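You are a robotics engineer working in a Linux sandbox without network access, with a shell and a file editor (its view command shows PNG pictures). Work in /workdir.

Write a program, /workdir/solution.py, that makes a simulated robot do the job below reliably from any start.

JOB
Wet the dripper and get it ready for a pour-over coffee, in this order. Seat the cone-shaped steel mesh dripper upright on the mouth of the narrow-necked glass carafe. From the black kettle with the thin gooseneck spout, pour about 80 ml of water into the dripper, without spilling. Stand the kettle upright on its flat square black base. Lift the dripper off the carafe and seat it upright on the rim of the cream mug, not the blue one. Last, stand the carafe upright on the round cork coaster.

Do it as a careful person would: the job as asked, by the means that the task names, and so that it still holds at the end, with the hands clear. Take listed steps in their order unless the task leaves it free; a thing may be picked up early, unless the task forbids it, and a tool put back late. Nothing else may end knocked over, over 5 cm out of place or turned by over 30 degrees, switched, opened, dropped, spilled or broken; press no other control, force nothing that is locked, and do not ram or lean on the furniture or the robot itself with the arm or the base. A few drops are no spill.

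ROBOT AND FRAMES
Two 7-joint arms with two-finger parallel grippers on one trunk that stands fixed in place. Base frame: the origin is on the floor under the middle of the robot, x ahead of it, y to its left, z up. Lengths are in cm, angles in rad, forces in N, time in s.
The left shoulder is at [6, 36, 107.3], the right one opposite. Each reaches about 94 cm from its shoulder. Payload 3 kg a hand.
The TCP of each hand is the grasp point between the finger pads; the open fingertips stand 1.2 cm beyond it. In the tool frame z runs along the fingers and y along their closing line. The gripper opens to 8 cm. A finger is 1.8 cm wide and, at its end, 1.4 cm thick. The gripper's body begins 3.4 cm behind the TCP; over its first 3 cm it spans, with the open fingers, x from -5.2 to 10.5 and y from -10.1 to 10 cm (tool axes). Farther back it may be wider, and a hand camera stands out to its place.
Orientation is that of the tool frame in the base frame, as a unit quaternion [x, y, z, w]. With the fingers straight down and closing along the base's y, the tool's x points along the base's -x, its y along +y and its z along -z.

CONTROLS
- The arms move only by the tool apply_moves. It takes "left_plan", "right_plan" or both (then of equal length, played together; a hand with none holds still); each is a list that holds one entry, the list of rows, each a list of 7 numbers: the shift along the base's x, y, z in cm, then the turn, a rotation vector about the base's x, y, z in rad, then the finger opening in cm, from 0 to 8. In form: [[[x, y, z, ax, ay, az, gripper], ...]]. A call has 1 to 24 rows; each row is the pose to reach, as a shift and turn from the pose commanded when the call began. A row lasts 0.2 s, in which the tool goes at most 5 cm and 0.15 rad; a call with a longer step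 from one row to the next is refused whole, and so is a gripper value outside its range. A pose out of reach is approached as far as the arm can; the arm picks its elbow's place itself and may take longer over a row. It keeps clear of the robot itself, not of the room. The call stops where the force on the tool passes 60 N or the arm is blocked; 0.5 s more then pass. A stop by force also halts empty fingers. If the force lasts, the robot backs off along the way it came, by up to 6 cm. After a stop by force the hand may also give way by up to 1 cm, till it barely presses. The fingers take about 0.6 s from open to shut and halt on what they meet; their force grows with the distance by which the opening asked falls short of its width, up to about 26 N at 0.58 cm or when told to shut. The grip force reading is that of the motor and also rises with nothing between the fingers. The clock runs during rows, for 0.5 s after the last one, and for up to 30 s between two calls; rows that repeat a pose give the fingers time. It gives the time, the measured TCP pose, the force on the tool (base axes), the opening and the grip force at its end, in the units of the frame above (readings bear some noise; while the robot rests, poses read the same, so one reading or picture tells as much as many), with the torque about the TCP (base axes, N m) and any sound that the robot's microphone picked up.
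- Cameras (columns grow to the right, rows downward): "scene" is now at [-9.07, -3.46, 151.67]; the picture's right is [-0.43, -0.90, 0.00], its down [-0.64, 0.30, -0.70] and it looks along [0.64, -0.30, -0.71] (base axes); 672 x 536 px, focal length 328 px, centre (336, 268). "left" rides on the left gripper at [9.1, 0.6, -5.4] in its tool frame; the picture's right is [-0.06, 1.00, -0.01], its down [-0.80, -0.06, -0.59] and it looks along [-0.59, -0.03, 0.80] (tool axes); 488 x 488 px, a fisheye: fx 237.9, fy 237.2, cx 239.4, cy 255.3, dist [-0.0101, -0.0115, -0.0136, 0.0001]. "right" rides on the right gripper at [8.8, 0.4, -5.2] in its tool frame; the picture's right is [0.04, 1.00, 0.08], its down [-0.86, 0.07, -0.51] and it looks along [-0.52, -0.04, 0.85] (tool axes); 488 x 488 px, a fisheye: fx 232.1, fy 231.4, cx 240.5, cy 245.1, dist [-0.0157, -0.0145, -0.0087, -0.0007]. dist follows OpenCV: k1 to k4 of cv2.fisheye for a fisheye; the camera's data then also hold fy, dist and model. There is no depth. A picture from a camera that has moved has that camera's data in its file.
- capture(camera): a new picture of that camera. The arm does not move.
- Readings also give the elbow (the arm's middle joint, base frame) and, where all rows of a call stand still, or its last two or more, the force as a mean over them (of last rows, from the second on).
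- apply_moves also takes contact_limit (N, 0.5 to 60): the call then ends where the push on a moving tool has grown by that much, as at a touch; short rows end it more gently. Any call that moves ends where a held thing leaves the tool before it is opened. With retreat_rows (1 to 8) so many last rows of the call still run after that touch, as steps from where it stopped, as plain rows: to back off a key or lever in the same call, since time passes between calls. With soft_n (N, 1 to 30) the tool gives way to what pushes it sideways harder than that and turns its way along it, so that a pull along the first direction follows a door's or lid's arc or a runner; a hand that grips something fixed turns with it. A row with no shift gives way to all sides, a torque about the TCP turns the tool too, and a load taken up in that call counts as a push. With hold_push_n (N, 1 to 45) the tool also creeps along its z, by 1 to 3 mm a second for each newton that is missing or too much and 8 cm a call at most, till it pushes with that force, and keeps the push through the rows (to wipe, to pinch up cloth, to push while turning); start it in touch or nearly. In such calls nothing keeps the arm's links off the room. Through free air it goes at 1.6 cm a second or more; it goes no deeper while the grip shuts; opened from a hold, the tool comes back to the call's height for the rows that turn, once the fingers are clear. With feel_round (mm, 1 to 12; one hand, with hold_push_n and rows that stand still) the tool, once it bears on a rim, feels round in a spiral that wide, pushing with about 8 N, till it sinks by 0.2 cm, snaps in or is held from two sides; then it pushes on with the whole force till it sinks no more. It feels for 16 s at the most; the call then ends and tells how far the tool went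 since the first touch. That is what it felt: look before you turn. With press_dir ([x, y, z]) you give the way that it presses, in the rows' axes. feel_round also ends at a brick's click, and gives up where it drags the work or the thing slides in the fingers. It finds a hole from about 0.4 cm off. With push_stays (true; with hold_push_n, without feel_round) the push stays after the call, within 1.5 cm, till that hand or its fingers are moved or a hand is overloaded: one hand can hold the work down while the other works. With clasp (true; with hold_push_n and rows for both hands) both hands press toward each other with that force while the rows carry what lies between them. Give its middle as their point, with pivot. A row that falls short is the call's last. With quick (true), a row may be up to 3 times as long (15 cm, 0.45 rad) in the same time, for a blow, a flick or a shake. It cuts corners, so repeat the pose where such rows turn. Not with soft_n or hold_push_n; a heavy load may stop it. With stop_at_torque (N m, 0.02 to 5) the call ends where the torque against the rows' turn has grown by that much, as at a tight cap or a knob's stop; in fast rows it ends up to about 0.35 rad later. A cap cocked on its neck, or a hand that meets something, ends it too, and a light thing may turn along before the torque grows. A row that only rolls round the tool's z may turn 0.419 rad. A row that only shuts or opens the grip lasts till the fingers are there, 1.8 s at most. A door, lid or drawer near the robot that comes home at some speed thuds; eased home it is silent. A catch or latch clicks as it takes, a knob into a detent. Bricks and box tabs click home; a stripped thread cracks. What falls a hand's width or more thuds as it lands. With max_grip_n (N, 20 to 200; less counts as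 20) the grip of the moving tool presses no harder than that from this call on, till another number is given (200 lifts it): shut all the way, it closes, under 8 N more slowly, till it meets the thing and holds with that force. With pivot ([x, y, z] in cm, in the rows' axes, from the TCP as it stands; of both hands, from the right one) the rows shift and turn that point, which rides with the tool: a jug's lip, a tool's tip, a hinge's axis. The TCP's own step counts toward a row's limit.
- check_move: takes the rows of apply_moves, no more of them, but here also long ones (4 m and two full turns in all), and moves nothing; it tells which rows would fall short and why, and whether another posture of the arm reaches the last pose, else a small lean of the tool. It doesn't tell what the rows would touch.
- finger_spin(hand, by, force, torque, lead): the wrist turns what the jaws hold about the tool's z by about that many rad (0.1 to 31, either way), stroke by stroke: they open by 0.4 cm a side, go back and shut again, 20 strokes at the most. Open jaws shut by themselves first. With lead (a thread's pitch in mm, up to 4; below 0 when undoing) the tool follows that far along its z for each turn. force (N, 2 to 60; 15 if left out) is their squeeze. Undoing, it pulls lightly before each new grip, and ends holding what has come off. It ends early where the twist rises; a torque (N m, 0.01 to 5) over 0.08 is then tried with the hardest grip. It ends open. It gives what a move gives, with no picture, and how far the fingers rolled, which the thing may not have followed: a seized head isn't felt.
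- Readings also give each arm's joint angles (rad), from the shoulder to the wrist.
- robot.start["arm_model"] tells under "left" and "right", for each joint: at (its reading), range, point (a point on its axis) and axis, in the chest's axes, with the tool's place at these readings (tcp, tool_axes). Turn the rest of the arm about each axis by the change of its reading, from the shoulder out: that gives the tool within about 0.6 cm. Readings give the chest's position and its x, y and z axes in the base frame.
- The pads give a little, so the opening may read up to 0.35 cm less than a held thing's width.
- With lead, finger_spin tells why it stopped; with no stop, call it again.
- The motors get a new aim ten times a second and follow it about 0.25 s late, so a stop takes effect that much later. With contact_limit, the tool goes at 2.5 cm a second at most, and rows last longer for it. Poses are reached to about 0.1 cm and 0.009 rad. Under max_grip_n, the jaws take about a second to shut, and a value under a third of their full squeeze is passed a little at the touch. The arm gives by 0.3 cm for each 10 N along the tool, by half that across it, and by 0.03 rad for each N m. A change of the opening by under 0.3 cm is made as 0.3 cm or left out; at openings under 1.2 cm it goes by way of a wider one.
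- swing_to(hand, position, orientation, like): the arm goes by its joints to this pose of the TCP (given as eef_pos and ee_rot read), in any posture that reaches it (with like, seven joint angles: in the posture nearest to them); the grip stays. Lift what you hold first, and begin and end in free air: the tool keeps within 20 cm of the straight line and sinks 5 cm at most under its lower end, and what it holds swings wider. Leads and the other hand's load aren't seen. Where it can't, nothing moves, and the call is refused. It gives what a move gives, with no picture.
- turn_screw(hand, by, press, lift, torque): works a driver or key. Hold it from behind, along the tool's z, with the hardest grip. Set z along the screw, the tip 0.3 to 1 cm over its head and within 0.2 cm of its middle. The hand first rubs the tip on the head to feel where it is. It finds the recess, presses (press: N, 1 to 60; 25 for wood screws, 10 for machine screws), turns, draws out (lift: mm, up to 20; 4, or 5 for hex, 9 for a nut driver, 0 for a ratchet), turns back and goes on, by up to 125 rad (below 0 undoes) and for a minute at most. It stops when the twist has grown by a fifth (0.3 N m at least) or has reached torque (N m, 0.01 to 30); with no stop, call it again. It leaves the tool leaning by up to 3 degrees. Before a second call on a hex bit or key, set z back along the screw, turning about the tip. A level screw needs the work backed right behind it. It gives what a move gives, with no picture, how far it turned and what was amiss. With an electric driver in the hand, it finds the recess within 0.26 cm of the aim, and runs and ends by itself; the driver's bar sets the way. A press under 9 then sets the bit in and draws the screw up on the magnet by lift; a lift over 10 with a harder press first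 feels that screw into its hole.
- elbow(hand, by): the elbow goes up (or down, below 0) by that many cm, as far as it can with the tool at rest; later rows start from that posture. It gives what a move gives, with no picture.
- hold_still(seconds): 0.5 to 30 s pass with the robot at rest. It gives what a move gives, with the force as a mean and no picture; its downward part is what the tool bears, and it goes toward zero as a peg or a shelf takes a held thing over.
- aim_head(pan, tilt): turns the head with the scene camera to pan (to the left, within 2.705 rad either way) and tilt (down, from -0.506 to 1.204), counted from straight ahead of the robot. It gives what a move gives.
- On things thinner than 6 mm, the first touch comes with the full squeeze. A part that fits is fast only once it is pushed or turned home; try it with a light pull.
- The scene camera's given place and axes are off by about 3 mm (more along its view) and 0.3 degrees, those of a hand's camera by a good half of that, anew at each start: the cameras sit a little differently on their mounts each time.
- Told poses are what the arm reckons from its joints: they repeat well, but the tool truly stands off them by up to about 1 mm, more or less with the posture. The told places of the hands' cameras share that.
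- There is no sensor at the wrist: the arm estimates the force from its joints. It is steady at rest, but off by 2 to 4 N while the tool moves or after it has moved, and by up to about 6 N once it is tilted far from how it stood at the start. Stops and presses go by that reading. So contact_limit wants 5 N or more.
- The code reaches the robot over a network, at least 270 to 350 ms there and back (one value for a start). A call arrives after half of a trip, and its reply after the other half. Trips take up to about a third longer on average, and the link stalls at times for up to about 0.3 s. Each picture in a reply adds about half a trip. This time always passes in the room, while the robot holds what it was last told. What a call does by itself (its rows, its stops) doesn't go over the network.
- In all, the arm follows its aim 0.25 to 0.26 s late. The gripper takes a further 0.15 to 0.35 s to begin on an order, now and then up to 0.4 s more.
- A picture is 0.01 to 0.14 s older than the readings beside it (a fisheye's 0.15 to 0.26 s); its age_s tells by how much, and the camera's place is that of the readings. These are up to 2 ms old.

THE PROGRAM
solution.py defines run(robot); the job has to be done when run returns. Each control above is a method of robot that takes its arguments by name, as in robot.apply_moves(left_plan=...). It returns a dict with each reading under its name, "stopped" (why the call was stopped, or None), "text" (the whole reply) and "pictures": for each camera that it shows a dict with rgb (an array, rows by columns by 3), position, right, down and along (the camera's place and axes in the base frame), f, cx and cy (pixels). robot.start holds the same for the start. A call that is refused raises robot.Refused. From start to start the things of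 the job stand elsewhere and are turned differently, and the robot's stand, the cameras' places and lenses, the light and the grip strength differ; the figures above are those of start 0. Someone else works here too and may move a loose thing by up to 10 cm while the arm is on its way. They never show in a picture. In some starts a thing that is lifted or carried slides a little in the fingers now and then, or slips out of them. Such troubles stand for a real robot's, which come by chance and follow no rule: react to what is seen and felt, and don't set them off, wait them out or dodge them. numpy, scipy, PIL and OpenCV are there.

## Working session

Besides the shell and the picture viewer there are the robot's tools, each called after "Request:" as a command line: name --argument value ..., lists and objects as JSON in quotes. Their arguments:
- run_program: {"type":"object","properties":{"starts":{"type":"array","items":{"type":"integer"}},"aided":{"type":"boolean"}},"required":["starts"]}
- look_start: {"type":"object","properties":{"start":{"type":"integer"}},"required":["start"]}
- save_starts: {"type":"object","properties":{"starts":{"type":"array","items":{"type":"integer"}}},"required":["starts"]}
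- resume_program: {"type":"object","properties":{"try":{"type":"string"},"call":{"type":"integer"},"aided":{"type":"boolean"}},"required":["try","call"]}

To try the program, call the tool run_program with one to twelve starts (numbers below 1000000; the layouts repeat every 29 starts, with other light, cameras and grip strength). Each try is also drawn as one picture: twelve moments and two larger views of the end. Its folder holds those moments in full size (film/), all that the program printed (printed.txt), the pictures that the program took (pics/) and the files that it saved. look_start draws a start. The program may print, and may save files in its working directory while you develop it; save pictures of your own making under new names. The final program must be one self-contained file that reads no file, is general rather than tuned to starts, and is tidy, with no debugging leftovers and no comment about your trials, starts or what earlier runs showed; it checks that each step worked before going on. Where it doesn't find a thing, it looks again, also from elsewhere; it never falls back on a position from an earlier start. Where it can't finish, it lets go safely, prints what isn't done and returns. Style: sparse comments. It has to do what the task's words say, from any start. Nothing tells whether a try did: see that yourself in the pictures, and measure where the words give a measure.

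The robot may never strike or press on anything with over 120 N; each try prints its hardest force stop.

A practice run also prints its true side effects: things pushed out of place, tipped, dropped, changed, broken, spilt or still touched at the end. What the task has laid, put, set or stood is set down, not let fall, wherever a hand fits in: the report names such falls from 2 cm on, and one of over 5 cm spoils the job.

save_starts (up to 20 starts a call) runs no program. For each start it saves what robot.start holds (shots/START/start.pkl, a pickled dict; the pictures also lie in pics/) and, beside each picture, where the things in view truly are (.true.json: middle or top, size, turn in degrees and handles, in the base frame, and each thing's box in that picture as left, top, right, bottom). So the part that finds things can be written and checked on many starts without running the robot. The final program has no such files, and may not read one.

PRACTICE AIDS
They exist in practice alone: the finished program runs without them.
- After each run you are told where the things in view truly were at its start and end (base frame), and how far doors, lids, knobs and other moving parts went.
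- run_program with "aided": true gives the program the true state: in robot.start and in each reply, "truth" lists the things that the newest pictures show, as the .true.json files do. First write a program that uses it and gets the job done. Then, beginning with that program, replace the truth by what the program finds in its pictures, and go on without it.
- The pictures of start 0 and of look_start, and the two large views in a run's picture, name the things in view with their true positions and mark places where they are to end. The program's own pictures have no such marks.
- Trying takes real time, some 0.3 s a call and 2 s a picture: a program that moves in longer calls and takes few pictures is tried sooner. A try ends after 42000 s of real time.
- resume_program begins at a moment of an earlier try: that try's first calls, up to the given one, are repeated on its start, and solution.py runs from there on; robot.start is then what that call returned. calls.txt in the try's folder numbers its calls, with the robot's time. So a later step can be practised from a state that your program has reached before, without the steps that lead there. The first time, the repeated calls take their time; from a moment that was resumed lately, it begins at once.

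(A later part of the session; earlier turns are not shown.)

```bash
cd /workdir && cat p1_vision.py
```

```text
"""Wets a pour-over dripper: dripper onto carafe, pour, kettle onto base, dripper onto mug, carafe onto coaster."""
from collections import namedtuple

import cv2
import numpy as np
from scipy import ndimage
from scipy.optimize import least_squares
from scipy.spatial.transform import Rotation as Rot

rad = np.radians
UP = np.array([0.0, 0.0, 1.0])

# The ring by which a round thing is known: rough radius and height (cm), and how its edge looks.
Shape = namedtuple("Shape", "radius height edge")
SHAPES = {
    "dripper": Shape(5.675, 7.25, "line"),
    "carafe": Shape(3.32, 17.45, "line"),
    "mug": Shape(3.875, 9.7, "band"),
    "coaster": Shape(5.135, 0.5, "step"),
    "kettle": Shape(5.13, 14.7, "line"),
}
BASE_HALF, BASE_HEIGHT = 8.25, 2.6
# Profiles as (distance from the axis, height over the foot); they are scaled to the ring that is found.
SPOUT = np.array([(10.6, 5.5), (11.2, 9.0), (12.0, 12.0), (13.2, 13.7), (14.5, 14.1), (16.1, 13.8)])
HANDLES = {
    "dripper": np.array([(6.2, 5.9), (7.0, 5.8), (7.7, 5.7), (8.3, 5.3), (8.7, 4.5), (8.7, 3.3)]),
    "mug": np.array([(4.7, 8.3), (5.4, 8.3), (6.1, 8.2), (6.8, 7.9), (7.3, 7.2), (7.5, 6.0)]),
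    "kettle": np.array([(11.6, 10.5), (12.0, 12.0), (13.2, 13.7), (14.0, 14.0), (14.8, 14.1), (15.5, 14.0)]),
}
WORK_AREA = (18.0, 102.0, -92.0, 36.0)


# ---------------------------------------------------------------- geometry

def unit(v):
    return v / (np.linalg.norm(v, axis=-1, keepdims=True) + 1e-12)


def heading(angle):
    return np.stack([np.cos(angle), np.sin(angle), np.zeros_like(angle, float)], -1)


def bearing(v):
    return np.arctan2(v[1], v[0])


def wrap(angle):
    return (angle + np.pi) % (2 * np.pi) - np.pi


def turns(n):
    return np.arange(n) * 2 * np.pi / n


def apart(a, b):
    return np.linalg.norm((np.asarray(a) - b)[..., :2], axis=-1)


def at_height(p, z):
    return np.array([p[0], p[1], z], float)


def around(p, reach):
    return p[0] - reach, p[0] + reach, p[1] - reach, p[1] + reach


def level_grid(area, z, step):
    x, y = np.meshgrid(np.arange(area[0], area[1], step), np.arange(area[2], area[3], step), indexing="ij")
    return np.stack([x, y, np.full_like(x, z)], -1).astype(np.float32)


def circle(centre, radius, lean=None, n=72):
    out, along = heading(turns(n)), heading(turns(n) + np.pi / 2)
    if lean is not None:
        out, along = lean.apply(out), lean.apply(along)
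    return centre + radius * out, along


# ---------------------------------------------------------------- pictures

class View:
    """A hand camera's picture, with the hand itself masked out."""

    def __init__(self, picture, tcp, rot, opening, mount=np.zeros(6)):
        self.cam = picture
        self.tcp, self.rot = tcp, rot
        self.eye = np.asarray(picture["position"], np.float32)
        self.axes = np.array([picture["right"], picture["down"], picture["along"]], np.float32)
        self.rgb = cv2.GaussianBlur(np.asarray(picture["rgb"], np.float32), (0, 0), 0.6)
        self.clear = self._clear_pixels(opening)
        self.remount(mount)

    def remount(self, mount):
        """Corrects the camera's pose by a shift and a turn in its own axes."""
        self.eye = (self.eye + mount[:3] @ self.axes).astype(np.float32)
        self.axes = Rot.from_rotvec(mount[3:] @ self.axes).apply(self.axes).astype(np.float32)

    def hide(self, points):
        hull = cv2.convexHull(np.round(self.project(points)).astype(np.int32))
        cv2.fillConvexPoly(self.clear, hull, 0)

    def _distortion(self, theta):
        t, k = np.minimum(theta, 1.25) ** 2, [float(c) for c in self.cam["dist"]]
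        return 1 + t * (k[0] + t * (k[1] + t * (k[2] + t * k[3])))

    def _clear_pixels(self, opening):
        v, u = np.indices(self.rgb.shape[:2], np.float32)
        x, y = (u - self.cam["cx"]) / self.cam["f"], (v - self.cam["cy"]) / self.cam["fy"]
        r = theta = np.hypot(x, y) + 1e-6
        for _ in range(5):
            theta = r / self._distortion(theta)
        rays = np.stack([x / r * np.sin(theta), y / r * np.sin(theta), np.cos(theta)], -1)
        rays = rays @ self.axes @ self.rot.as_matrix() + 1e-9
        eye = self.rot.inv().apply(self.eye - self.tcp)
        boxes = [((-3, -10.5, -10), (2.4, 10.5, -3.2))]
        for side in (-1, 1):
            inner = side * (opening / 2 - 0.2)
            boxes.append(((-1.2, inner, -1), (1.2, inner + side * 1.9, 1.5)))
            boxes.append(((-1.3, inner + side * 0.7, -3.5), (1.3, inner + side * 3, -0.8)))
        clear = r * self.cam["f"] < 0.47 * self.rgb.shape[0]
        for a, b in boxes:
            ta, tb = (a - eye) / rays, (b - eye) / rays
            clear &= np.maximum(np.minimum(ta, tb).max(-1), 0) > np.maximum(ta, tb).min(-1)
        return clear.astype(np.float32)

    def project(self, points):
        q = (points - self.eye) @ self.axes.T
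        r = np.hypot(q[..., 0], q[..., 1]) + 1e-6
        theta = np.arctan2(r, q[..., 2])
        s = theta * self._distortion(theta) / r
        return np.stack([self.cam["cx"] + self.cam["f"] * s * q[..., 0],
                         self.cam["cy"] + self.cam["fy"] * s * q[..., 1]], -1)

    def pixels(self, uv):
        """Colours at these pixels, and which of them show the room."""
        lead = uv.shape[:-1]
        grid = np.ascontiguousarray(uv.reshape(lead[0], -1, 2), np.float32)
        return (cv2.remap(self.rgb, grid, None, cv2.INTER_LINEAR).reshape(*lead, 3),
                cv2.remap(self.clear, grid, None, cv2.INTER_NEAREST).reshape(lead) > 0)

    def look(self, points):
        return self.pixels(self.project(points))


def colours(views, points):
    found = [rgb[seen] for rgb, seen in (view.look(points) for view in views)]
    found = np.concatenate(found)
    return found if len(found) else np.full((1, 3), np.nan)


def saturation(rgb):
    return np.ptp(rgb, axis=-1) / (rgb.max(-1) + 15)


def blur(image, sigma):
    return cv2.GaussianBlur(image, (0, 0), sigma)


def table_height(views, low=55.0, high=95.0):
    """The level at which the pictures agree best."""
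    def agreement(z, step):
        grid = level_grid((25, 80, -70, 25), z, step)
        total = squares = 0
        for view in views:
            rgb, seen = view.look(grid)
            grey = rgb.mean(-1)
            detail = blur(grey, 0.7) - blur(grey, 3)
            detail = seen * detail / np.sqrt(blur(detail ** 2, 4) + 1)
            total, squares = total + detail, squares + detail ** 2
        return (total ** 2 - squares).sum() / squares.sum()

    z = max(np.arange(low, high, 1.0), key=lambda z: agreement(z, 0.6))
    return max(np.arange(z - 1.4, z + 1.1, 0.2), key=lambda z: agreement(z, 0.3))


def edge_field(views, grid):
    """Edge directions (as doubled angles) of the pictures laid onto a level grid, and their cover."""
    field = np.zeros((3, *grid.shape[:2]), np.float32)
    for view in views:
        rgb, seen = view.look(grid)
        root = np.sqrt(rgb + 10)
        gx, gy = cv2.Sobel(root, -1, 0, 1), cv2.Sobel(root, -1, 1, 0)
        xx, yy, xy = (blur(np.einsum("ijk,ijk->ij", a, b), 0.7) for a, b in ((gx, gx), (gy, gy), (gx, gy)))
        steep = (view.eye[2] - grid[..., 2]) / np.linalg.norm(grid - view.eye, axis=-1)
        weight = seen * np.clip((steep - 0.45) / 0.4, 0, 1)
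        gain = weight / (xx + yy + 3.0)
        field += [(xx - yy) * gain, 2 * xy * gain, weight]
    return field


def outline_match(field, points, normals, step):
    half = int(np.abs(points[:, :2]).max() / step) + 3
    cell = points[:, :2] / step + half
    low, part = np.floor(cell).astype(int), cell % 1
    kernels = np.zeros((3, 2 * half + 1, 2 * half + 1), np.float32)
    for kernel, value in zip(kernels, (np.cos(2 * normals), np.sin(2 * normals), 1.0)):
        for i, j in np.ndindex(2, 2):
            share = np.abs((1 - i - part[:, 0]) * (1 - j - part[:, 1])) / len(points)
            np.add.at(kernel, (low[:, 0] + i, low[:, 1] + j), share * value)
    a, b, cover = (cv2.filter2D(f, -1, k, borderType=cv2.BORDER_CONSTANT) for f, k in zip(field, kernels))
    return (a + b) / (np.maximum(cover, 0.7) + 0.15)


def outline_search(views, area, heights, outlines, count, step=0.25):
    """The best places for level outlines, given as {label: (points, normal angles)}."""
    peaks = []
    for z in heights:
        grid = level_grid(area, z, step)
        field = edge_field(views, grid)
        for label, (points, normals) in outlines.items():
            score = outline_match(field, points, normals, step)
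            top = (score >= cv2.dilate(score, np.ones((9, 9)))) & (score > 0.25)
            peaks += [(s, p.astype(float), label) for s, p in zip(score[top], grid[top])]
    best = []
    for peak in sorted(peaks, key=lambda peak: -peak[0]):
        if len(best) < count and all(apart(peak[1], other[1]) > 1.5 for other in best):
            best.append(peak)
    return best


def trace(view, points, tangents, edge, reach):
    """Finds the edge across each point of a curve: its pixel, the curve's normal, its contrast, whether seen."""
    uv = view.project(points)
    along = view.project(points + 0.05 * tangents) - uv
    along = unit(along)
    across = along[:, ::-1] * [1, -1]
    per_cm = view.cam["f"] / np.linalg.norm(points - view.eye, axis=1).mean()
    least, width = {"step": (2, 0), "line": (3, 0.45), "band": (4, 0.8), "dark": (4, 1.3)}[edge]
    gap = max(least, round(width * per_cm))
    offsets = np.arange(-int(2 * reach) - gap - 1, int(2 * reach) + gap + 2) / 2
    line = uv[:, None] + offsets[:, None] * across[:, None]
    strips = [view.pixels(line + k * along[:, None]) for k in (-1.2, 0, 1.2)]
    root = np.sqrt(sum(rgb for rgb, _ in strips) / 3 + 10)
    if edge == "step":
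        response = np.linalg.norm(root[:, 2 * gap:] - root[:, :-2 * gap], axis=-1)
    else:
        grey = root.mean(-1) * (-1 if edge == "dark" else 1)
        a, b = grey[:, 2 * gap:], grey[:, :-2 * gap]
        response = 2 * grey[:, gap:-gap] - a - b - 0.7 * np.abs(a - b)
    offsets = offsets[gap:-gap]
    k = 1 + (response * np.exp(-0.5 * (offsets / reach) ** 2))[:, 1:-1].argmax(1)
    before, peak, after = (response[np.arange(len(k)), k + d] for d in (-1, 0, 1))
    shift = np.clip((after - before) / np.maximum(2 * (2 * peak - before - after), 1e-6), -1, 1) / 2
    return uv + (offsets[k] + shift)[:, None] * across, across, peak, strips[1][1].all(1)


def fit_curves(views, curves, start, slack, reaches=(4, 2.5, 1.5)):
    """Fits curves(params, view) -> [(points, tangents, edge)] to the pictures; gives params and the share that fits."""
    start = params = np.array(start, float)
    for reach in reaches:
        found = [[trace(view, *curve, reach) for curve in curves(params, view)] for view in views]
        pixel, across, contrast, seen = (np.concatenate([f[k] for fs in found for f in fs]) for k in range(4))
        weight = seen * np.clip(contrast / 0.8, 0, 1)

        def misses(q):
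            uv = np.concatenate([view.project(curve[0]) for view in views for curve in curves(q, view)])
            return ((uv - pixel) * across).sum(1)

        params = params + least_squares(
            lambda d: np.r_[weight * misses(params + d), (params + d - start) / slack],
            np.zeros_like(params), loss="cauchy", f_scale=0.3 * reach, max_nfev=25).x
    good = seen & (contrast > 0.25) & (np.abs(misses(params)) < 0.7 * reaches[-1])
    return params, good.sum() / max(seen.sum(), 0.5 * len(seen))


# ---------------------------------------------------------------- finding things

class Thing:
    """Where a thing's ring (or top) is, its size, and the way its handle (the kettle's spout) points."""

    def __init__(self, name, top, radius, quality):
        self.name, self.top, self.radius, self.quality = name, np.array(top, float), radius, quality
        self.height = self.yaw = None

    @property
    def foot(self):
        return self.top - self.height * UP

    @property
    def scale(self):
        shape = SHAPES[self.name]
        return np.array([self.radius / shape.radius, self.height / shape.height])

    def points(self, profile, yaw=None):
        out, up = (np.atleast_2d(profile) * self.scale).T
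        return self.foot + out[:, None] * heading(self.yaw if yaw is None else yaw) + up[:, None] * UP


def facing(views, point, count=4):
    """The views that look down on a point most steeply."""
    def steepness(view):
        return -unit(point - view.eye)[2] * view.look(circle(point, 4.0, n=12)[0])[1].mean()
    ranked = sorted(views, key=steepness, reverse=True)[:count]
    return ranked[:2] + [view for view in ranked[2:] if steepness(view) > 0.65]


def fit_ring(views, name, top, radius, known_size=False):
    slack = [3, 3, 0.002, 0.05] if known_size else [3, 3, 3, 1]
    q, quality = fit_curves(views, lambda q, _: [(*circle(q[:3], q[3]), SHAPES[name].edge)], [*top, radius], slack)
    return Thing(name, q[:3], q[3], quality)


def disc_support(views, centre, radius):
    return fit_curves(views, lambda q, _: [(*circle(q[:3], q[3]), "step")], [*centre, radius],
                      [0.05, 0.05, 0.1, 0.1], (2.5, 1.5))[1]


def ramp(value, bad, good):
    return float(np.clip(np.nan_to_num((value - bad) / (good - bad)), 0, 1))


def likeness(views, thing, floors):
    """How much a ring looks like the thing that it is taken for, from 0 to 1."""
    shape, top, radius = SHAPES[thing.name], thing.top, thing.radius
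    size = radius / shape.radius
    misfit = min(abs(top[2] - floor - size * shape.height) for floor in floors) / (0.6 + 0.05 * shape.height)
    score = thing.quality * ramp(abs(size - 0.97), 0.17, 0.1) * ramp(misfit, 2.5, 1)
    inside = colours(views, np.concatenate([circle(top, k * radius)[0] for k in (0.5, 0.65, 0.8)]))
    fill, rim = np.median(inside, 0), np.median(colours(views, circle(top, radius)[0]), 0)
    if thing.name == "dripper":
        return score * ramp(saturation(fill), 0.4, 0.22) * ramp(fill.mean(), 30, 55) * ramp(rim.mean(), 75, 115) \
            * ramp(rim.mean() / fill.mean(), 0.8, 1.15)
    if thing.name == "mug":
        return score * ramp(rim.mean(), 130, 175) * ramp(rim[0] / rim[2], 0.85, 0.97) \
            * ramp(rim.mean() / fill.mean(), 0.95, 1.15) * ramp(saturation(fill), 0.5, 0.32)
    if thing.name == "coaster":
        return score * ramp(fill[0] / fill[2], 1.05, 1.25) * ramp(fill[1] / fill[0], 0.6, 0.72) \
            * ramp(inside.mean(1).std() / fill.mean(), 0.3, 0.14)
    if thing.name == "carafe":
        bottom = disc_support(views, top - 16.6 * size * UP, 3.9 * size)
        return score ** 0.7 * ramp(bottom, 0.3, 0.7) * ramp(saturation(fill), 0.1, 0.3) * ramp(fill.mean(), 35, 65)
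    knob = disc_support(views, top + 2.8 * size * UP, 2.0 * size)
    return score ** 0.7 * ramp(knob, 0.3, 0.7) * ramp(fill.mean(), 170, 120) * ramp(saturation(fill), 0.5, 0.32)


def handle_yaw(views, thing):
    """The direction in which a handle or spout stands out from its background."""
    yaws = turns(180)
    points = np.array([thing.points(HANDLES[thing.name], yaw) for yaw in yaws])
    side = 1.2 * heading(yaws + np.pi / 2)[:, None]
    total = count = 0
    for view in views:
        (mid, seen), (a, _), (b, _) = (view.look(points + k * side) for k in (0, -1, 1))
        if thing.name == "mug":
            mid, a, b = (np.log(rgb.min(-1) + 20) for rgb in (mid, a, b))
        else:
            mid, a, b = (-np.log(rgb.max(-1) + 20) for rgb in (mid, a, b))
        total = total + (seen * np.clip(mid - np.maximum(a, b), 0, 0.5)).mean(1)
        count = count + seen.mean(1)
    score = ndimage.gaussian_filter1d(total / (count + 0.5), 1.0, mode="wrap")
    yaw = yaws[score.argmax()]
    if thing.name == "kettle":
        def spout(q, _):
            p = thing.points(ndimage.zoom(HANDLES["kettle"], (4, 1), order=1), q[0])
            return [(p, unit(np.gradient(p, axis=0)), "dark")]
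        yaw = fit_curves(views, spout, [yaw], [0.1])[0][0]
    return wrap(yaw), score.max()


def square(half, yaw, n=40):
    normals = np.repeat(yaw + turns(4), n)
    along = heading(normals + np.pi / 2)
    return half * (heading(normals) + np.tile(np.linspace(-0.85, 0.85, n), 4)[:, None] * along), normals


def fit_base(views, top, half, yaw, known_size=False):
    def outline(q, view):
        points, normals = square(q[3], q[4], 18)
        wall_shows = heading(normals - q[4] + yaw) @ (view.eye - top) > half
        points = q[:3] + points - np.where(wall_shows, 0.85, 0.1)[:, None] * BASE_HEIGHT * UP
        return [(points, heading(normals + np.pi / 2), "step")]

    q, quality = fit_curves(views, outline, [*top, half, yaw], [3, 3, 0.002, 0.01 if known_size else 1, 1])
    base = Thing("base", q[:3], q[3], quality)
    base.yaw = q[4]
    return base


def find_base(views, area, table):
    outlines = {(half, yaw): square(half, yaw) for half in BASE_HALF * np.arange(0.88, 1.1, 0.04)
                for yaw in rad(np.arange(0, 90, 4.5))}
    found = []
    for _, top, (half, yaw) in outline_search(views, area, [table + 0.8 * BASE_HEIGHT], outlines, 8, 0.4):
        near = facing(views, top)
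        base = fit_base(near, at_height(top, table + BASE_HEIGHT * half / BASE_HALF), half, yaw)
        fill = colours(near, np.concatenate([base.top + square(k * base.radius, base.yaw)[0] for k in (0.4, 0.6, 0.8)]))
        beside = colours(near, at_height(base.top, table) + square(1.3 * base.radius, base.yaw)[0])
        dark = np.mean(fill.max(-1) < 0.7 * np.median(beside.max(-1)))
        plug = disc_support(near, base.top + 0.3 * UP, 0.2 * base.radius)
        base.quality *= ramp(dark, 0.4, 0.8) * ramp(plug, 0.25, 0.6)
        found.append(base)
    return found


def find(views, name, area, floors):
    """The best match for a thing that stands on one of these levels, or None."""
    if name == "base":
        found = find_base(views, area, floors[0])
    else:
        shape = SHAPES[name]
        outlines = {r: (r * heading(turns(180)), turns(180)) for r in shape.radius * np.arange(0.86, 1.1, 0.03)}
        sizes = np.linspace(0.87, 1.07, 2 + int(shape.height / 3)) if shape.height > 3 else [1.0]
        heights = [floor + size * shape.height for floor in floors for size in sizes]
        found = []
        for _, top, radius in outline_search(views, area, heights, outlines, 30 if name == "carafe" else 10):
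            near = facing(views, top)
            thing = fit_ring(near, name, top, radius)
            thing.quality = likeness(near, thing, floors)
            found.append(thing)
    best = max(found, key=lambda thing: thing.quality, default=None)
    if best is None or best.quality < 0.45:
        return None
    nominal = BASE_HEIGHT if name == "base" else SHAPES[name].height
    best.height = min((best.top[2] - floor for floor in floors), key=lambda h: abs(h - nominal))
    if name in HANDLES:
        best.yaw, best.hs = handle_yaw(facing(views, best.top, 6), best)
    best.second = max([t.quality for t in found if apart(t.top, best.top) > 1.5] + [0])
    return best


def calibrate(views, things):
    """Refines the rings together with the way the camera sits on its bracket."""
    def curves(q, view):
        back = Rot.from_rotvec(-q[3:6] @ view.axes)
        rings = [circle(ring[:3], ring[3], n=48) for ring in q[6:].reshape(-1, 4)]
        return [(view.eye + back.apply(points - view.eye - q[:3] @ view.axes), along, SHAPES[thing.name].edge)
                for thing, (points, along) in zip(things, rings) if -unit(thing.top - view.eye)[2] > 0.55]

    start = np.concatenate([np.zeros(6)] + [[*thing.top, thing.radius] for thing in things])
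    views = [view for view in views if curves(start, view)]
    q, _ = fit_curves(views, curves, start, [0.05] * 3 + [0.001] * 3 + [1.0] * (len(start) - 6), (4, 2.5, 1.5, 1.5))
    for thing, ring in zip(things, q[6:].reshape(-1, 4)):
        thing.top, thing.radius = ring[:3], ring[3]
    return q[:6]
```

```bash
cd /workdir && cat t1.py t2.py data.py mont.py cam.py; ls runs; ls runs/008_start0
```

```text
from data import runs
from p1_vision import *
import time
def mk(p):
    R=Rot.from_quat([0,1,0,0]); return View(p,p['position']-R.apply([8.9,0.4,-5.3]),R,8)
if __name__=='__main__':
  np.set_printoptions(precision=2,suppress=True,linewidth=200)
  for d,L,G in runs():
    t0=time.time()
    V=[mk(p) for p in L]; S=V[:8]
    z0=table_height(S[:4]); print(d,round(z0-G['z0'],2),round(time.time()-t0,1))
    for n,sh in SHAPES.items():
        outl={r:(circle(np.zeros(3),r,n=180)[0],turns(180)) for r in sh.radius*np.arange(.9,1.11,.035)}
        c=outline_search(S,WORK_AREA,z0+(sh.height*np.linspace(.92,1.08,1+int(sh.height/4)) if sh.height>3 else np.array([sh.height])),outl,6)
        k=[i for i,x in enumerate(c) if apart(x[1],G[n])<1]
        if not k: print(n,'MISSING'); continue
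        x=c[k[0]]; a=fit_ring(facing(S,x[1]),n,x[1],x[2]); b=fit_ring([v for v in V if v.cam['tag']==n],n,a.top,a.radius)
        print('  %-8s'%n,k[0],'%.2f/%.2f'%(x[0],max([y[0] for y in c if y is not x]+[0])),a.top-G[n],'%.2f %.2f'%(a.radius/G['s'],a.quality),b.top-G[n],'%.2f %.2f'%(b.radius/G['s'],b.quality))
  print(time.time()-t0)
from t1 import *
np.set_printoptions(precision=2,suppress=True,linewidth=200)
for d,L,G in runs():
    V=[mk(p) for p in L]; S=V[:8]; z0=table_height(S[:4])-0.3
    o=d[-2:]
    for n in [*SHAPES,'base']:
        o+=' |'+n[:3]
        for vs,ar in ((S,WORK_AREA),([v for v in V if v.cam['tag']==n],around(G[n],22))):
            a=find(vs,n,ar,[z0])
            if a is None: o+=' NONE'; continue
            o+=' %.2f/%.2f'%(a.quality,a.second)+(' WRONG' if apart(a.top,G[n])>.7 else '')
        if a is None: continue
        if n in HANDLES: o+=' y%.1f(%.2f)'%(np.degrees(wrap(a.yaw-rad(G[dict(dripper='dyaw',mug='myaw',kettle='ky')[n]]))),a.hs)
        if n=='kettle': e=a.top-G[n]
        if n=='base': o+=' %s %.2f'%((a.top-G[n]-e)[:2],a.radius/G['s'])
    print(o)
import pickle,glob,numpy as np
from lib0 import *
def truth(L):
    t={}
    for p in L[::-1]:
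        if p.get('truth'): t.update(T(p))
    k=t['gooseneck kettle']; d=t['mesh coffee dripper']; s=k['size'][0]/30.7; z0=k['foot_top_z'][0]
    G=dict(z0=z0,s=s,ky=k['yaw']+180,dyaw=d['yaw'],t=t)
    G['dripper']=np.r_[(np.array(d['centre'])-1.8*s*hd(rad(d['yaw'])))[:2],d['foot_top_z'][1]]
    G['kettle']=np.r_[t['kettle lid']['centre'][:2],z0+14.3*s]
    for n,m in dict(carafe='carafe mouth_top',mug='cream mug rim_top',coaster='coaster_top',base='kettle base_top').items(): G[n]=np.array(t[m]['top'])
    G['myaw']=t['cream mug rim_top']['yaw']-70
    return G
def runs(pat='runs/009_*'):
    for d in sorted(glob.glob(pat)):
        L=pickle.load(open(d+'/log.pkl','rb')); yield d,L,truth(L)
import sys,glob
from PIL import Image,ImageDraw
def mont(files,out,cols=3,scale=1.,crop=None):
    ims=[Image.open(f).convert('RGB') if isinstance(f,str) else Image.fromarray(f) for f in files]
    if crop: ims=[i.crop(crop) for i in ims]
    ims=[i.resize((int(i.width*scale),int(i.height*scale)),Image.LANCZOS) for i in ims]
    w=max(i.width for i in ims);h=max(i.height for i in ims)
    W=Image.new('RGB',(w*min(cols,len(ims)),h*((len(ims)+cols-1)//cols)))
    for k,i in enumerate(ims):
        if isinstance(files[k],str): ImageDraw.Draw(i).text((2,2),files[k][-40:],fill=(0,255,0))
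        W.paste(i,((k%cols)*w,(k//cols)*h))
    W.save(out)
if __name__=='__main__':
    mont(sys.argv[3:],'pics/m.png',int(sys.argv[1]),float(sys.argv[2]))
import numpy as np, cv2, json, pickle
from PIL import Image
from lib0 import *
def load(f):
    f=f[:-4] if f.endswith('.png') else f
    p=json.load(open(f+'.json')); p['rgb']=np.array(Image.open(f+'.png').convert('RGB'))
    for k in('position','right','down','along'): p[k]=np.array(p[k])
    return p
def project(p,X):
    q=(np.asarray(X,float)-p['position'])@np.array([p['right'],p['down'],p['along']]).T
    if p.get('model')=='fisheye':
        r=np.hypot(q[...,0],q[...,1])+1e-9; th=np.arctan2(r,q[...,2]); k=p['dist']; t=np.minimum(th,1.25); t2=t*t
        s=th*(1+t2*(k[0]+t2*(k[1]+t2*(k[2]+t2*k[3]))))/r
    else: s=1/np.maximum(q[...,2],1e-3)
    return np.stack([p['cx']+p['f']*s*q[...,0],p['cy']+p.get('fy',p['f'])*s*q[...,1]],-1)
def ray(p,uv):
    uv=np.asarray(uv,float); x=(uv[...,0]-p['cx'])/p['f']; y=(uv[...,1]-p['cy'])/p.get('fy',p['f'])
    if p.get('model')=='fisheye':
        r=np.hypot(x,y)+1e-9; th=r.copy(); k=p['dist']
        for _ in range(10):
            t2=th*th; th=r/(1+t2*(k[0]+t2*(k[1]+t2*(k[2]+t2*k[3]))))
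        d=np.stack([x/r*np.sin(th),y/r*np.sin(th),np.cos(th)],-1)
    else:
        d=np.stack([x,y,np.ones_like(x)],-1); d/=np.linalg.norm(d,axis=-1,keepdims=True)
    return d@np.array([p['right'],p['down'],p['along']])
def plane(p,o,u,v,ur,vr,ppc=20,grid=True,gain=1):
    a=np.arange(ur[0],ur[1],1/ppc); b=np.arange(vr[1],vr[0],-1/ppc)
    X=np.asarray(o)+a[None,:,None]*np.asarray(u)+b[:,None,None]*np.asarray(v)
    m=project(p,X).astype(np.float32); im=cv2.remap(p['rgb'],m[...,0],m[...,1],cv2.INTER_CUBIC)
    if gain!=1: im=(255*(im/255.)**(1/gain)).astype(np.uint8)
    if grid:
        for x in range(int(np.ceil(ur[0])),int(ur[1])+1):
            for y in range(int(np.ceil(vr[0])),int(vr[1])+1):
                cv2.circle(im,(int(round((x-ur[0])*ppc)),int(round((vr[1]-y)*ppc))),2 if x%5==0 and y%5==0 else 1 if ppc>25 else 0,(0,255,0) if x and y else (0,255,255),-1)
            if x%2==0: cv2.putText(im,str(x),(int((x-ur[0])*ppc)-6,12),0,.4,(0,255,0))
        for y in range(int(np.ceil(vr[0])),int(vr[1])+1):
            if y%2==0: cv2.putText(im,str(y),(0,int((vr[1]-y)*ppc)+4),0,.4,(0,255,0))
    return im
def side(p,o,ur,vr,**k):
    d=np.asarray(o)-p['position']; u=unit([d[1],-d[0],0]); return plane(p,o,u,Z,ur,vr,**k)
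003_start0
004_start0
004_start1
004_start2
005_start0
006_start0
007_start0
008_start0
009_start1
009_start10
009_start15
009_start2
009_start23
009_start25
009_start26
009_start27
009_start4
009_start8
calls.txt
film
film.png
log.pkl
pics
printed.txt
solution.py
```

```bash
cd /workdir && sed -n '/^def run/,$p' runs/008_start0/solution.py; cat runs/008_start0/printed.txt | head -60; cat runs/008_start0/calls.txt | cut -c1-160 | head -80; cat shots/0/pics/000_scene.true.json | head -c 5000
```

```text
def run(robot):
    b=Bot(robot); t=T(robot.start); k=t['gooseneck kettle']; c=np.array(t['carafe mouth_top']['top']); d=t['mesh coffee dripper']
    s=k['size'][0]/30.7; ky=rad(k['yaw'])+np.pi; z0=k['foot_top_z'][0]
    b.move('left',[35,35,120])
    do=np.array(d['centre'])-1.8*s*hd(rad(d['yaw'])); do[2]=z0
    az=rad(200); R=pinch(az); a=R.apply(Z); off=hd(az)*5.4*s+Z*7.3*s+1.2*a
    b.move('right',do+off-8*a+5*Z,R,3); b.cap('right'); print(b.last['right_joint angles'])
    b.move('right',do+off-4*a)
    b.move('right',do+off,v=.5,contact_limit=8); b.cap('right')
    r=b.move('right',g=0,n=5); print('w',r['right_gripper_width'],T(b.cap('right'))['mesh coffee dripper'])
    r=b.move('right',do+off+24*Z,v=2); print(r['right_wrist_force'],T(b.cap('right'))['mesh coffee dripper'])
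    r=b.move('right',c+off+6*Z,v=3); print(r['right_joint angles'],T(b.cap('right'))['mesh coffee dripper'])
    r=b.move('right',c+off+0.05*Z,v=.5); print(r['right_wrist_force'],T(b.cap('right'))['mesh coffee dripper'])
    b.move('right',g=3,n=4); b.move('right',c+off-5*a,v=1); b.move('right',c+off-5*a+5*Z);print(T(b.cap('right'))['mesh coffee dripper'])
    o=np.array(k['centre'])-1.4*s*hd(ky); o[2]=z0
    R=tool(ky,rad(78)); a=R.apply(Z); P=o+s*(-7.9*hd(ky)+13.45*Z)-1.7*Z; Y=hd(ky+np.pi/2)
    b.move('right',P-7*a+12*Z,R,5)
    b.move('right',P-7*a,R,5)
    b.move('right',P,v=.5,contact_limit=8)
    b.move('right',g=0,n=5)
    about(b,'right',b.p['right']+Z,-Y*rad(7),(0,0,1.2))
    b.move('right',b.p['right']+14*Z,v=1); k=T(b.cap('right'))['gooseneck kettle']; print(k)
    tip=np.array(k['centre'])+s*(14.7*hd(ky)+6.4*Z)
    print('tip in tool',b.R['right'].inv().apply(tip-b.p['right']))
    py=rad(70); Y=hd(py+np.pi/2)
    goal=c+(7.4*s+3)*Z-2.8*hd(py)
    about(b,'right',tip,Z*(py-ky),goal-6*hd(py)-tip,n=20)
    about(b,'right',tip,Z*0,6*hd(py),n=8); tip=goal
    ly=rad(-40); r=b.swing('left',[c[0]-20*np.cos(ly),c[1]-20*np.sin(ly),z0+25],tool(ly,rad(35)))
    b.move('left',b.p['left']-9*Z); print(b.last['text'])
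    b.cap('left','base'); b.cap('scene')
    about(b,'right',tip,Y*rad(10),hd(py)); tip=tip+hd(py)
    for i in range(18):
        r=about(b,'right',tip,Y*rad(2)); p=b.cap('left',str(12+2*i)); t=T(p)
        print(12+2*i,r['t'],r['right_wrist_force'],{a:v for a,v in t['gooseneck kettle'].items() if a in('centre','tilt')},[x for x in r if 'sound' in x or 'hear' in x])
    print(t['glass carafe'],t['gooseneck kettle'],r['text'])
    about(b,'right',tip,-Y*rad(36)); b.cap('left','end'); b.r.hold_still(seconds=10); b.cap('left','end2'); b.cap('scene')
    b.save()
[0.332, -0.037, 0.473, 2.555, -0.707, 0.272, -0.459]
w 0.49 {'name': 'mesh coffee dripper', 'centre': [47.4, 3.2, 81.2], 'size': [14.6, 11.0, 7.4], 'yaw': -107.0, 'tilt': 1, 'foot_top_z': [77.4, 85.1], 'handles': [[45.5, -3.3, 82.3]]}
[0.8, 1.8, -3.4] {'name': 'mesh coffee dripper', 'centre': [47.3, 3.1, 105.0], 'size': [14.6, 11.0, 7.4], 'yaw': -106.0, 'tilt': 3, 'foot_top_z': [100.8, 109.1], 'handles': [[45.4, -3.4, 106.2]]}
[0.321, -0.447, -0.375, 2.651, 0.026, 0.489, -1.995] {'name': 'mesh coffee dripper', 'centre': [56.6, -36.8, 104.6], 'size': [14.6, 11.0, 7.4], 'yaw': -106.0, 'tilt': 3, 'foot_top_z': [100.4, 108.8], 'handles': [[54.7, -43.3, 105.8]]}
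[-2.4, 3.3, 3.2] {'name': 'mesh coffee dripper', 'centre': [56.6, -36.8, 98.9], 'size': [14.6, 11.0, 7.4], 'yaw': -107.0, 'tilt': 2, 'foot_top_z': [94.9, 102.9], 'handles': [[54.7, -43.3, 100.0]]}
{'name': 'mesh coffee dripper', 'centre': [56.6, -36.7, 98.7], 'size': [14.6, 11.0, 7.4], 'yaw': -107.0, 'tilt': 0, 'foot_top_z': [95.0, 102.4], 'handles': [[54.7, -43.3, 99.7]]}
{'name': 'gooseneck kettle', 'centre': [65.0, -61.0, 99.7], 'size': [30.7, 15.3, 14.7], 'yaw': -139.0, 'tilt': 1, 'foot_top_z': [92.2, 107.2], 'handles': [[54.7, -69.8, 101.2]]}
tip in tool [-23.21589281  -0.0656059    6.15092012]
t: 63.8
left_eef_pos: [41.88, -22.27, 93.36]
left_ee_rot: [0.302, 0.833, -0.159, 0.436]
left_wrist_force: [-0.3, -1.2, 0.2]
left_torque: [0.15, -0.24, 0.2]
left_gripper_width: 7.99
left_grip_force: 0.2
left_joint angles: [1.648, 0.653, -0.534, 2.138, 0.492, -0.449, 0.11]
left_elbow: [8.32, 10.91, 128.11]
right_eef_pos: [47.98, -60.36, 103.65]
right_ee_rot: [-0.565, 0.808, 0.095, 0.135]
right_wrist_force: [0.0, 3.4, -12.4]
right_torque: [-1.01, 0.43, -0.22]
right_gripper_width: 0.0
right_grip_force: 19.5
right_joint angles: [-0.15, -0.106, -0.469, 2.272, 0.309, 1.075, -1.998]
right_elbow: [9.31, -40.29, 139.48]
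left joints allow a turn about the tool's z of: [5.411, -2.443]
chest position: [-0.0, 0.02, 107.3]
chest axes: [[1.0, 0.0, -0.0002], [0.0, 1.0, 0.0001], [0.0002, -0.0001, 1.0]]
head pan, tilt: [-0.44, 0.789]
12 68.3 [-1.9, 1.1, -12.0] {'centre': [51.2, -51.7, 102.3], 'tilt': 13} []
14 70.1 [-1.4, 1.1, -11.6] {'centre': [51.1, -51.7, 102.8], 'tilt': 15} []
16 71.9 [-0.2, 0.1, -11.8] {'centre': [51.1, -51.8, 103.4], 'tilt': 17} []
18 73.8 [0.3, 3.4, -13.0] {'centre': [51.1, -51.9, 104.0], 'tilt': 18} []
20 75.6 [-0.1, 2.0, -12.5] {'centre': [51.1, -51.9, 104.5], 'tilt': 20} []
22 77.4 [0.1, 2.5, -12.7] {'centre': [51.1, -51.9, 105.1], 'tilt': 22} []
24 79.2 [0.6, 2.0, -12.5] {'centre': [51.1, -51.9, 105.6], 'tilt': 25} []
26 81.1 [-1.3, 1.4, -13.6] {'centre': [51.1, -51.9, 106.2], 'tilt': 27} []
28 82.9 [-0.3, 1.3, -11.3] {'centre': [51.2, -51.8, 106.8], 'tilt': 29} []
30 84.9 [-0.2, 2.9, -11.0] {'centre': [51.2, -51.8, 107.3], 'tilt': 30} []
32 86.7 [0.7, 1.7, -12.9] {'centre': [51.1, -51.7, 107.8], 'tilt': 33} []
34 88.5 [0.3, 1.3, -10.9] {'centre': [51.2, -51.6, 108.4], 'tilt': 35} []
36 90.3 [-1.6, 1.4, -10.7] {'centre': [51.3, -51.5, 108.9], 'tilt': 36} []
38 92.1 [0.2, 1.1, -11.0] {'centre': [51.3, -51.4, 109.4], 'tilt': 38} []
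40 93.9 [-1.1, 0.8, -10.4] {'centre': [51.4, -51.2, 110.0], 'tilt': 40} []
42 95.7 [-0.8, 0.5, -9.3] {'centre': [51.4, -51.1, 110.6], 'tilt': 42} []
44 97.5 [-0.4, 0.0, -10.3] {'centre': [51.5, -50.8, 111.1], 'tilt': 44} []
46 99.3 [-0.8, 1.3, -11.7] {'centre': [51.6, -50.6, 111.6], 'tilt': 46} []
{'name': 'glass carafe', 'centre': [57.2, -35.2, 86.2], 'size': [8.4, 8.2, 17.6], 'yaw': -82.0, 'tilt': 0, 'foot_top_z': [77.4, 95.0]} {'name': 'gooseneck kettle', 'centre': [51.6, -50.6, 111.6], 'size': [30.7, 15.3, 14.7], 'yaw': -110.0, 'tilt': 46, 'foot_top_z': [95.4, 127.8], 'handles': [[48.6, -58.5, 122.3]]} t: 99.3
left_eef_pos: [41.89, -22.27, 93.39]
left_ee_rot: [0.303, 0.833, -0.159, 0.435]
left_wrist_force: [1.4, -3.5, 0.8]
left_torque: [0.29, -0.08, 0.2]
left_gripper_width: 7.99
left_grip_force: 0.1
left_joint angles: [1.648, 0.651, -0.534, 2.138, 0.49, -0.447, 0.11]
left_elbow: [8.32, 10.91, 128.11]
right_eef_pos: [50.38, -53.67, 121.38]
right_ee_rot: [-0.558, 0.797, -0.131, -0.189]
right_wrist_force: [-0.8, 1.3, -11.7]
right_torque: [-0.43, -0.2, -0.11]
1 3.6 s apply_moves
2 8.0 s apply_moves
3 8.3 s capture
4 9.9 s apply_moves
5 12.4 s apply_moves
6 12.8 s capture
7 15.2 s apply_moves
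8 15.6 s capture
9 19.1 s apply_moves
10 19.4 s capture
11 23.3 s apply_moves
12 23.6 s capture
13 27.1 s apply_moves
14 27.4 s capture
15 30.2 s apply_moves
16 32.1 s apply_moves
17 33.4 s apply_moves
18 33.7 s capture
19 36.8 s apply_moves
20 38.3 s apply_moves
21 42.0 s apply_moves
22 44.5 s apply_moves
23 46.4 s apply_moves
24 50.0 s apply_moves
25 50.4 s capture
26 55.5 s apply_moves
27 58.0 s apply_moves
28 62.3 s swing_to
29 63.8 s apply_moves
30 64.2 s capture
31 64.8 s capture
32 67.0 s apply_moves
33 68.3 s apply_moves
34 68.7 s capture
35 70.1 s apply_moves
36 70.5 s capture
37 71.9 s apply_moves
38 72.3 s capture
39 73.8 s apply_moves
40 74.2 s capture
41 75.6 s apply_moves
42 76.0 s capture
43 77.4 s apply_moves
44 77.7 s capture
45 79.2 s apply_moves
46 79.5 s capture
47 81.1 s apply_moves
48 81.5 s capture
49 82.9 s apply_moves
50 83.3 s capture
51 84.9 s apply_moves
52 85.3 s capture
53 86.7 s apply_moves
54 87.1 s capture
55 88.5 s apply_moves
56 88.9 s capture
57 90.3 s apply_moves
58 90.7 s capture
59 92.1 s apply_moves
60 92.4 s capture
61 93.9 s apply_moves
62 94.2 s capture
63 95.7 s apply_moves
64 96.0 s capture
65 97.5 s apply_moves
66 97.9 s capture
67 99.3 s apply_moves
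68 99.7 s capture
69 104.9 s apply_moves
70 105.3 s capture
71 116.3 s hold_still
72 116.7 s capture
73 117.2 s capture
{"time_s": 0.0, "things": [{"name": "mesh coffee dripper", "centre": [47.4, 3.0, 81.1], "size": [14.6, 11.0, 7.4], "yaw": -109.0, "tilt": 0, "foot_top_z": [77.4, 84.8], "handles": [[45.2, -3.4, 82.1]], "box": [184, 303, 247, 355]}, {"name": "carafe mouth", "top": [57.2, -35.2, 95.0], "size": [0.8, 0.8], "yaw": -82.0}, {"name": "gooseneck kettle", "centre": [64.9, -61.0, 84.8], "size": [30.7, 15.3, 14.7], "yaw": -139.0, "tilt": 0, "foot_top_z": [77.4, 92.2], "handles": [[54.6, -69.8, 86.2]], "box": [366, 197, 441, 248]}, {"name": "kettle base", "top": [87.9, -62.9, 80.0], "size": [2.1, 2.1], "yaw": -88.0}, {"name": "cream mug rim", "top": [53.7, -21.4, 87.2], "size": [1.2, 1.2], "yaw": 1.0}, {"name": "glass carafe", "centre": [57.2, -35.2, 86.2], "size": [8.4, 8.2, 17.6], "yaw": -82.0, "tilt": 0, "foot_top_z": [77.4, 95.0], "box": [324, 218, 351, 277]}, {"name": "coaster", "top": [43.2, -25.3, 78.1], "size": [8.2, 8.2], "yaw": -94.0}, {"name": "press lever", "centre": [72.6, -9.2, 102.8], "handles": [[68.7, -17.8, 101.2]], "moves": "turns", "axis": [-0.91, 0.42, 0.0], "pivot": [77.9, 2.3, 103.7], "now": -0.0, "shut_open": [0.0, 110.0], "box": [174, 183, 295, 217]}, {"name": "press piston", "centre": [75.7, -2.4, 95.1], "moves": "slides", "axis": [0.0, 0.0, 1.0], "now": -0.0, "shut_open": [-0.1, 8.9], "box": [194, 197, 208, 219]}, {"name": "brew cylinder", "centre": [75.6, -2.8, 93.7], "size": [7.6, 6.5, 6.6], "yaw": -114.0, "tilt": 0, "foot_top_z": [90.4, 97.0], "box": [193, 208, 223, 239]}, {"name": "filter basket", "centre": [74.7, -0.3, 89.4], "size": [12.3, 7.4, 4.6], "yaw": 117.0, "tilt": 0, "foot_top_z": [87.1, 91.7], "handles": [[72.9, 3.1, 90.9]],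 "box": [184, 226, 224, 248]}, {"name": "coaster", "centre": [43.2, -25.3, 77.8], "size": [10.3, 10.3, 0.6], "yaw": -94.0, "tilt": 0, "foot_top_z": [77.4, 78.1], "box": [309, 297, 345, 327]}, {"name": "coffee tamper", "centre": [50.0, -53.5, 80.1], "size": [4.8, 4.8, 4.7], "yaw": -88.0, "tilt": 0, "foot_top_z": [77.7, 82.5], "box": [391, 252, 407, 271]}, {"name": "mug", "centre": [54.4, -23.2, 82.3], "size": [12.1, 8.0, 9.8], "yaw": -69.0, "tilt": 0, "foot_top_z": [77.4, 87.2], "handles": [[56.3, -28.1, 83.0]], "box": [283, 258, 319, 300]}, {"name": "tamping mat", "centre": [48.4, -52.0, 77.6], "size": [19.1, 15.4, 0.3], "yaw": -98.0, "tilt": 0, "foot_top_z": [77.4, 77.7], "box": [361, 249, 435, 295]}, {"name": "long spoon", "centre": [48.4, -46.1, 78.1], "size": [23.7, 2.8, 1.2], "yaw": -48.0, "tilt": 0, "foot_top_z": [77.4, 78.8], "box": [368, 251, 395, 305]}]}
```

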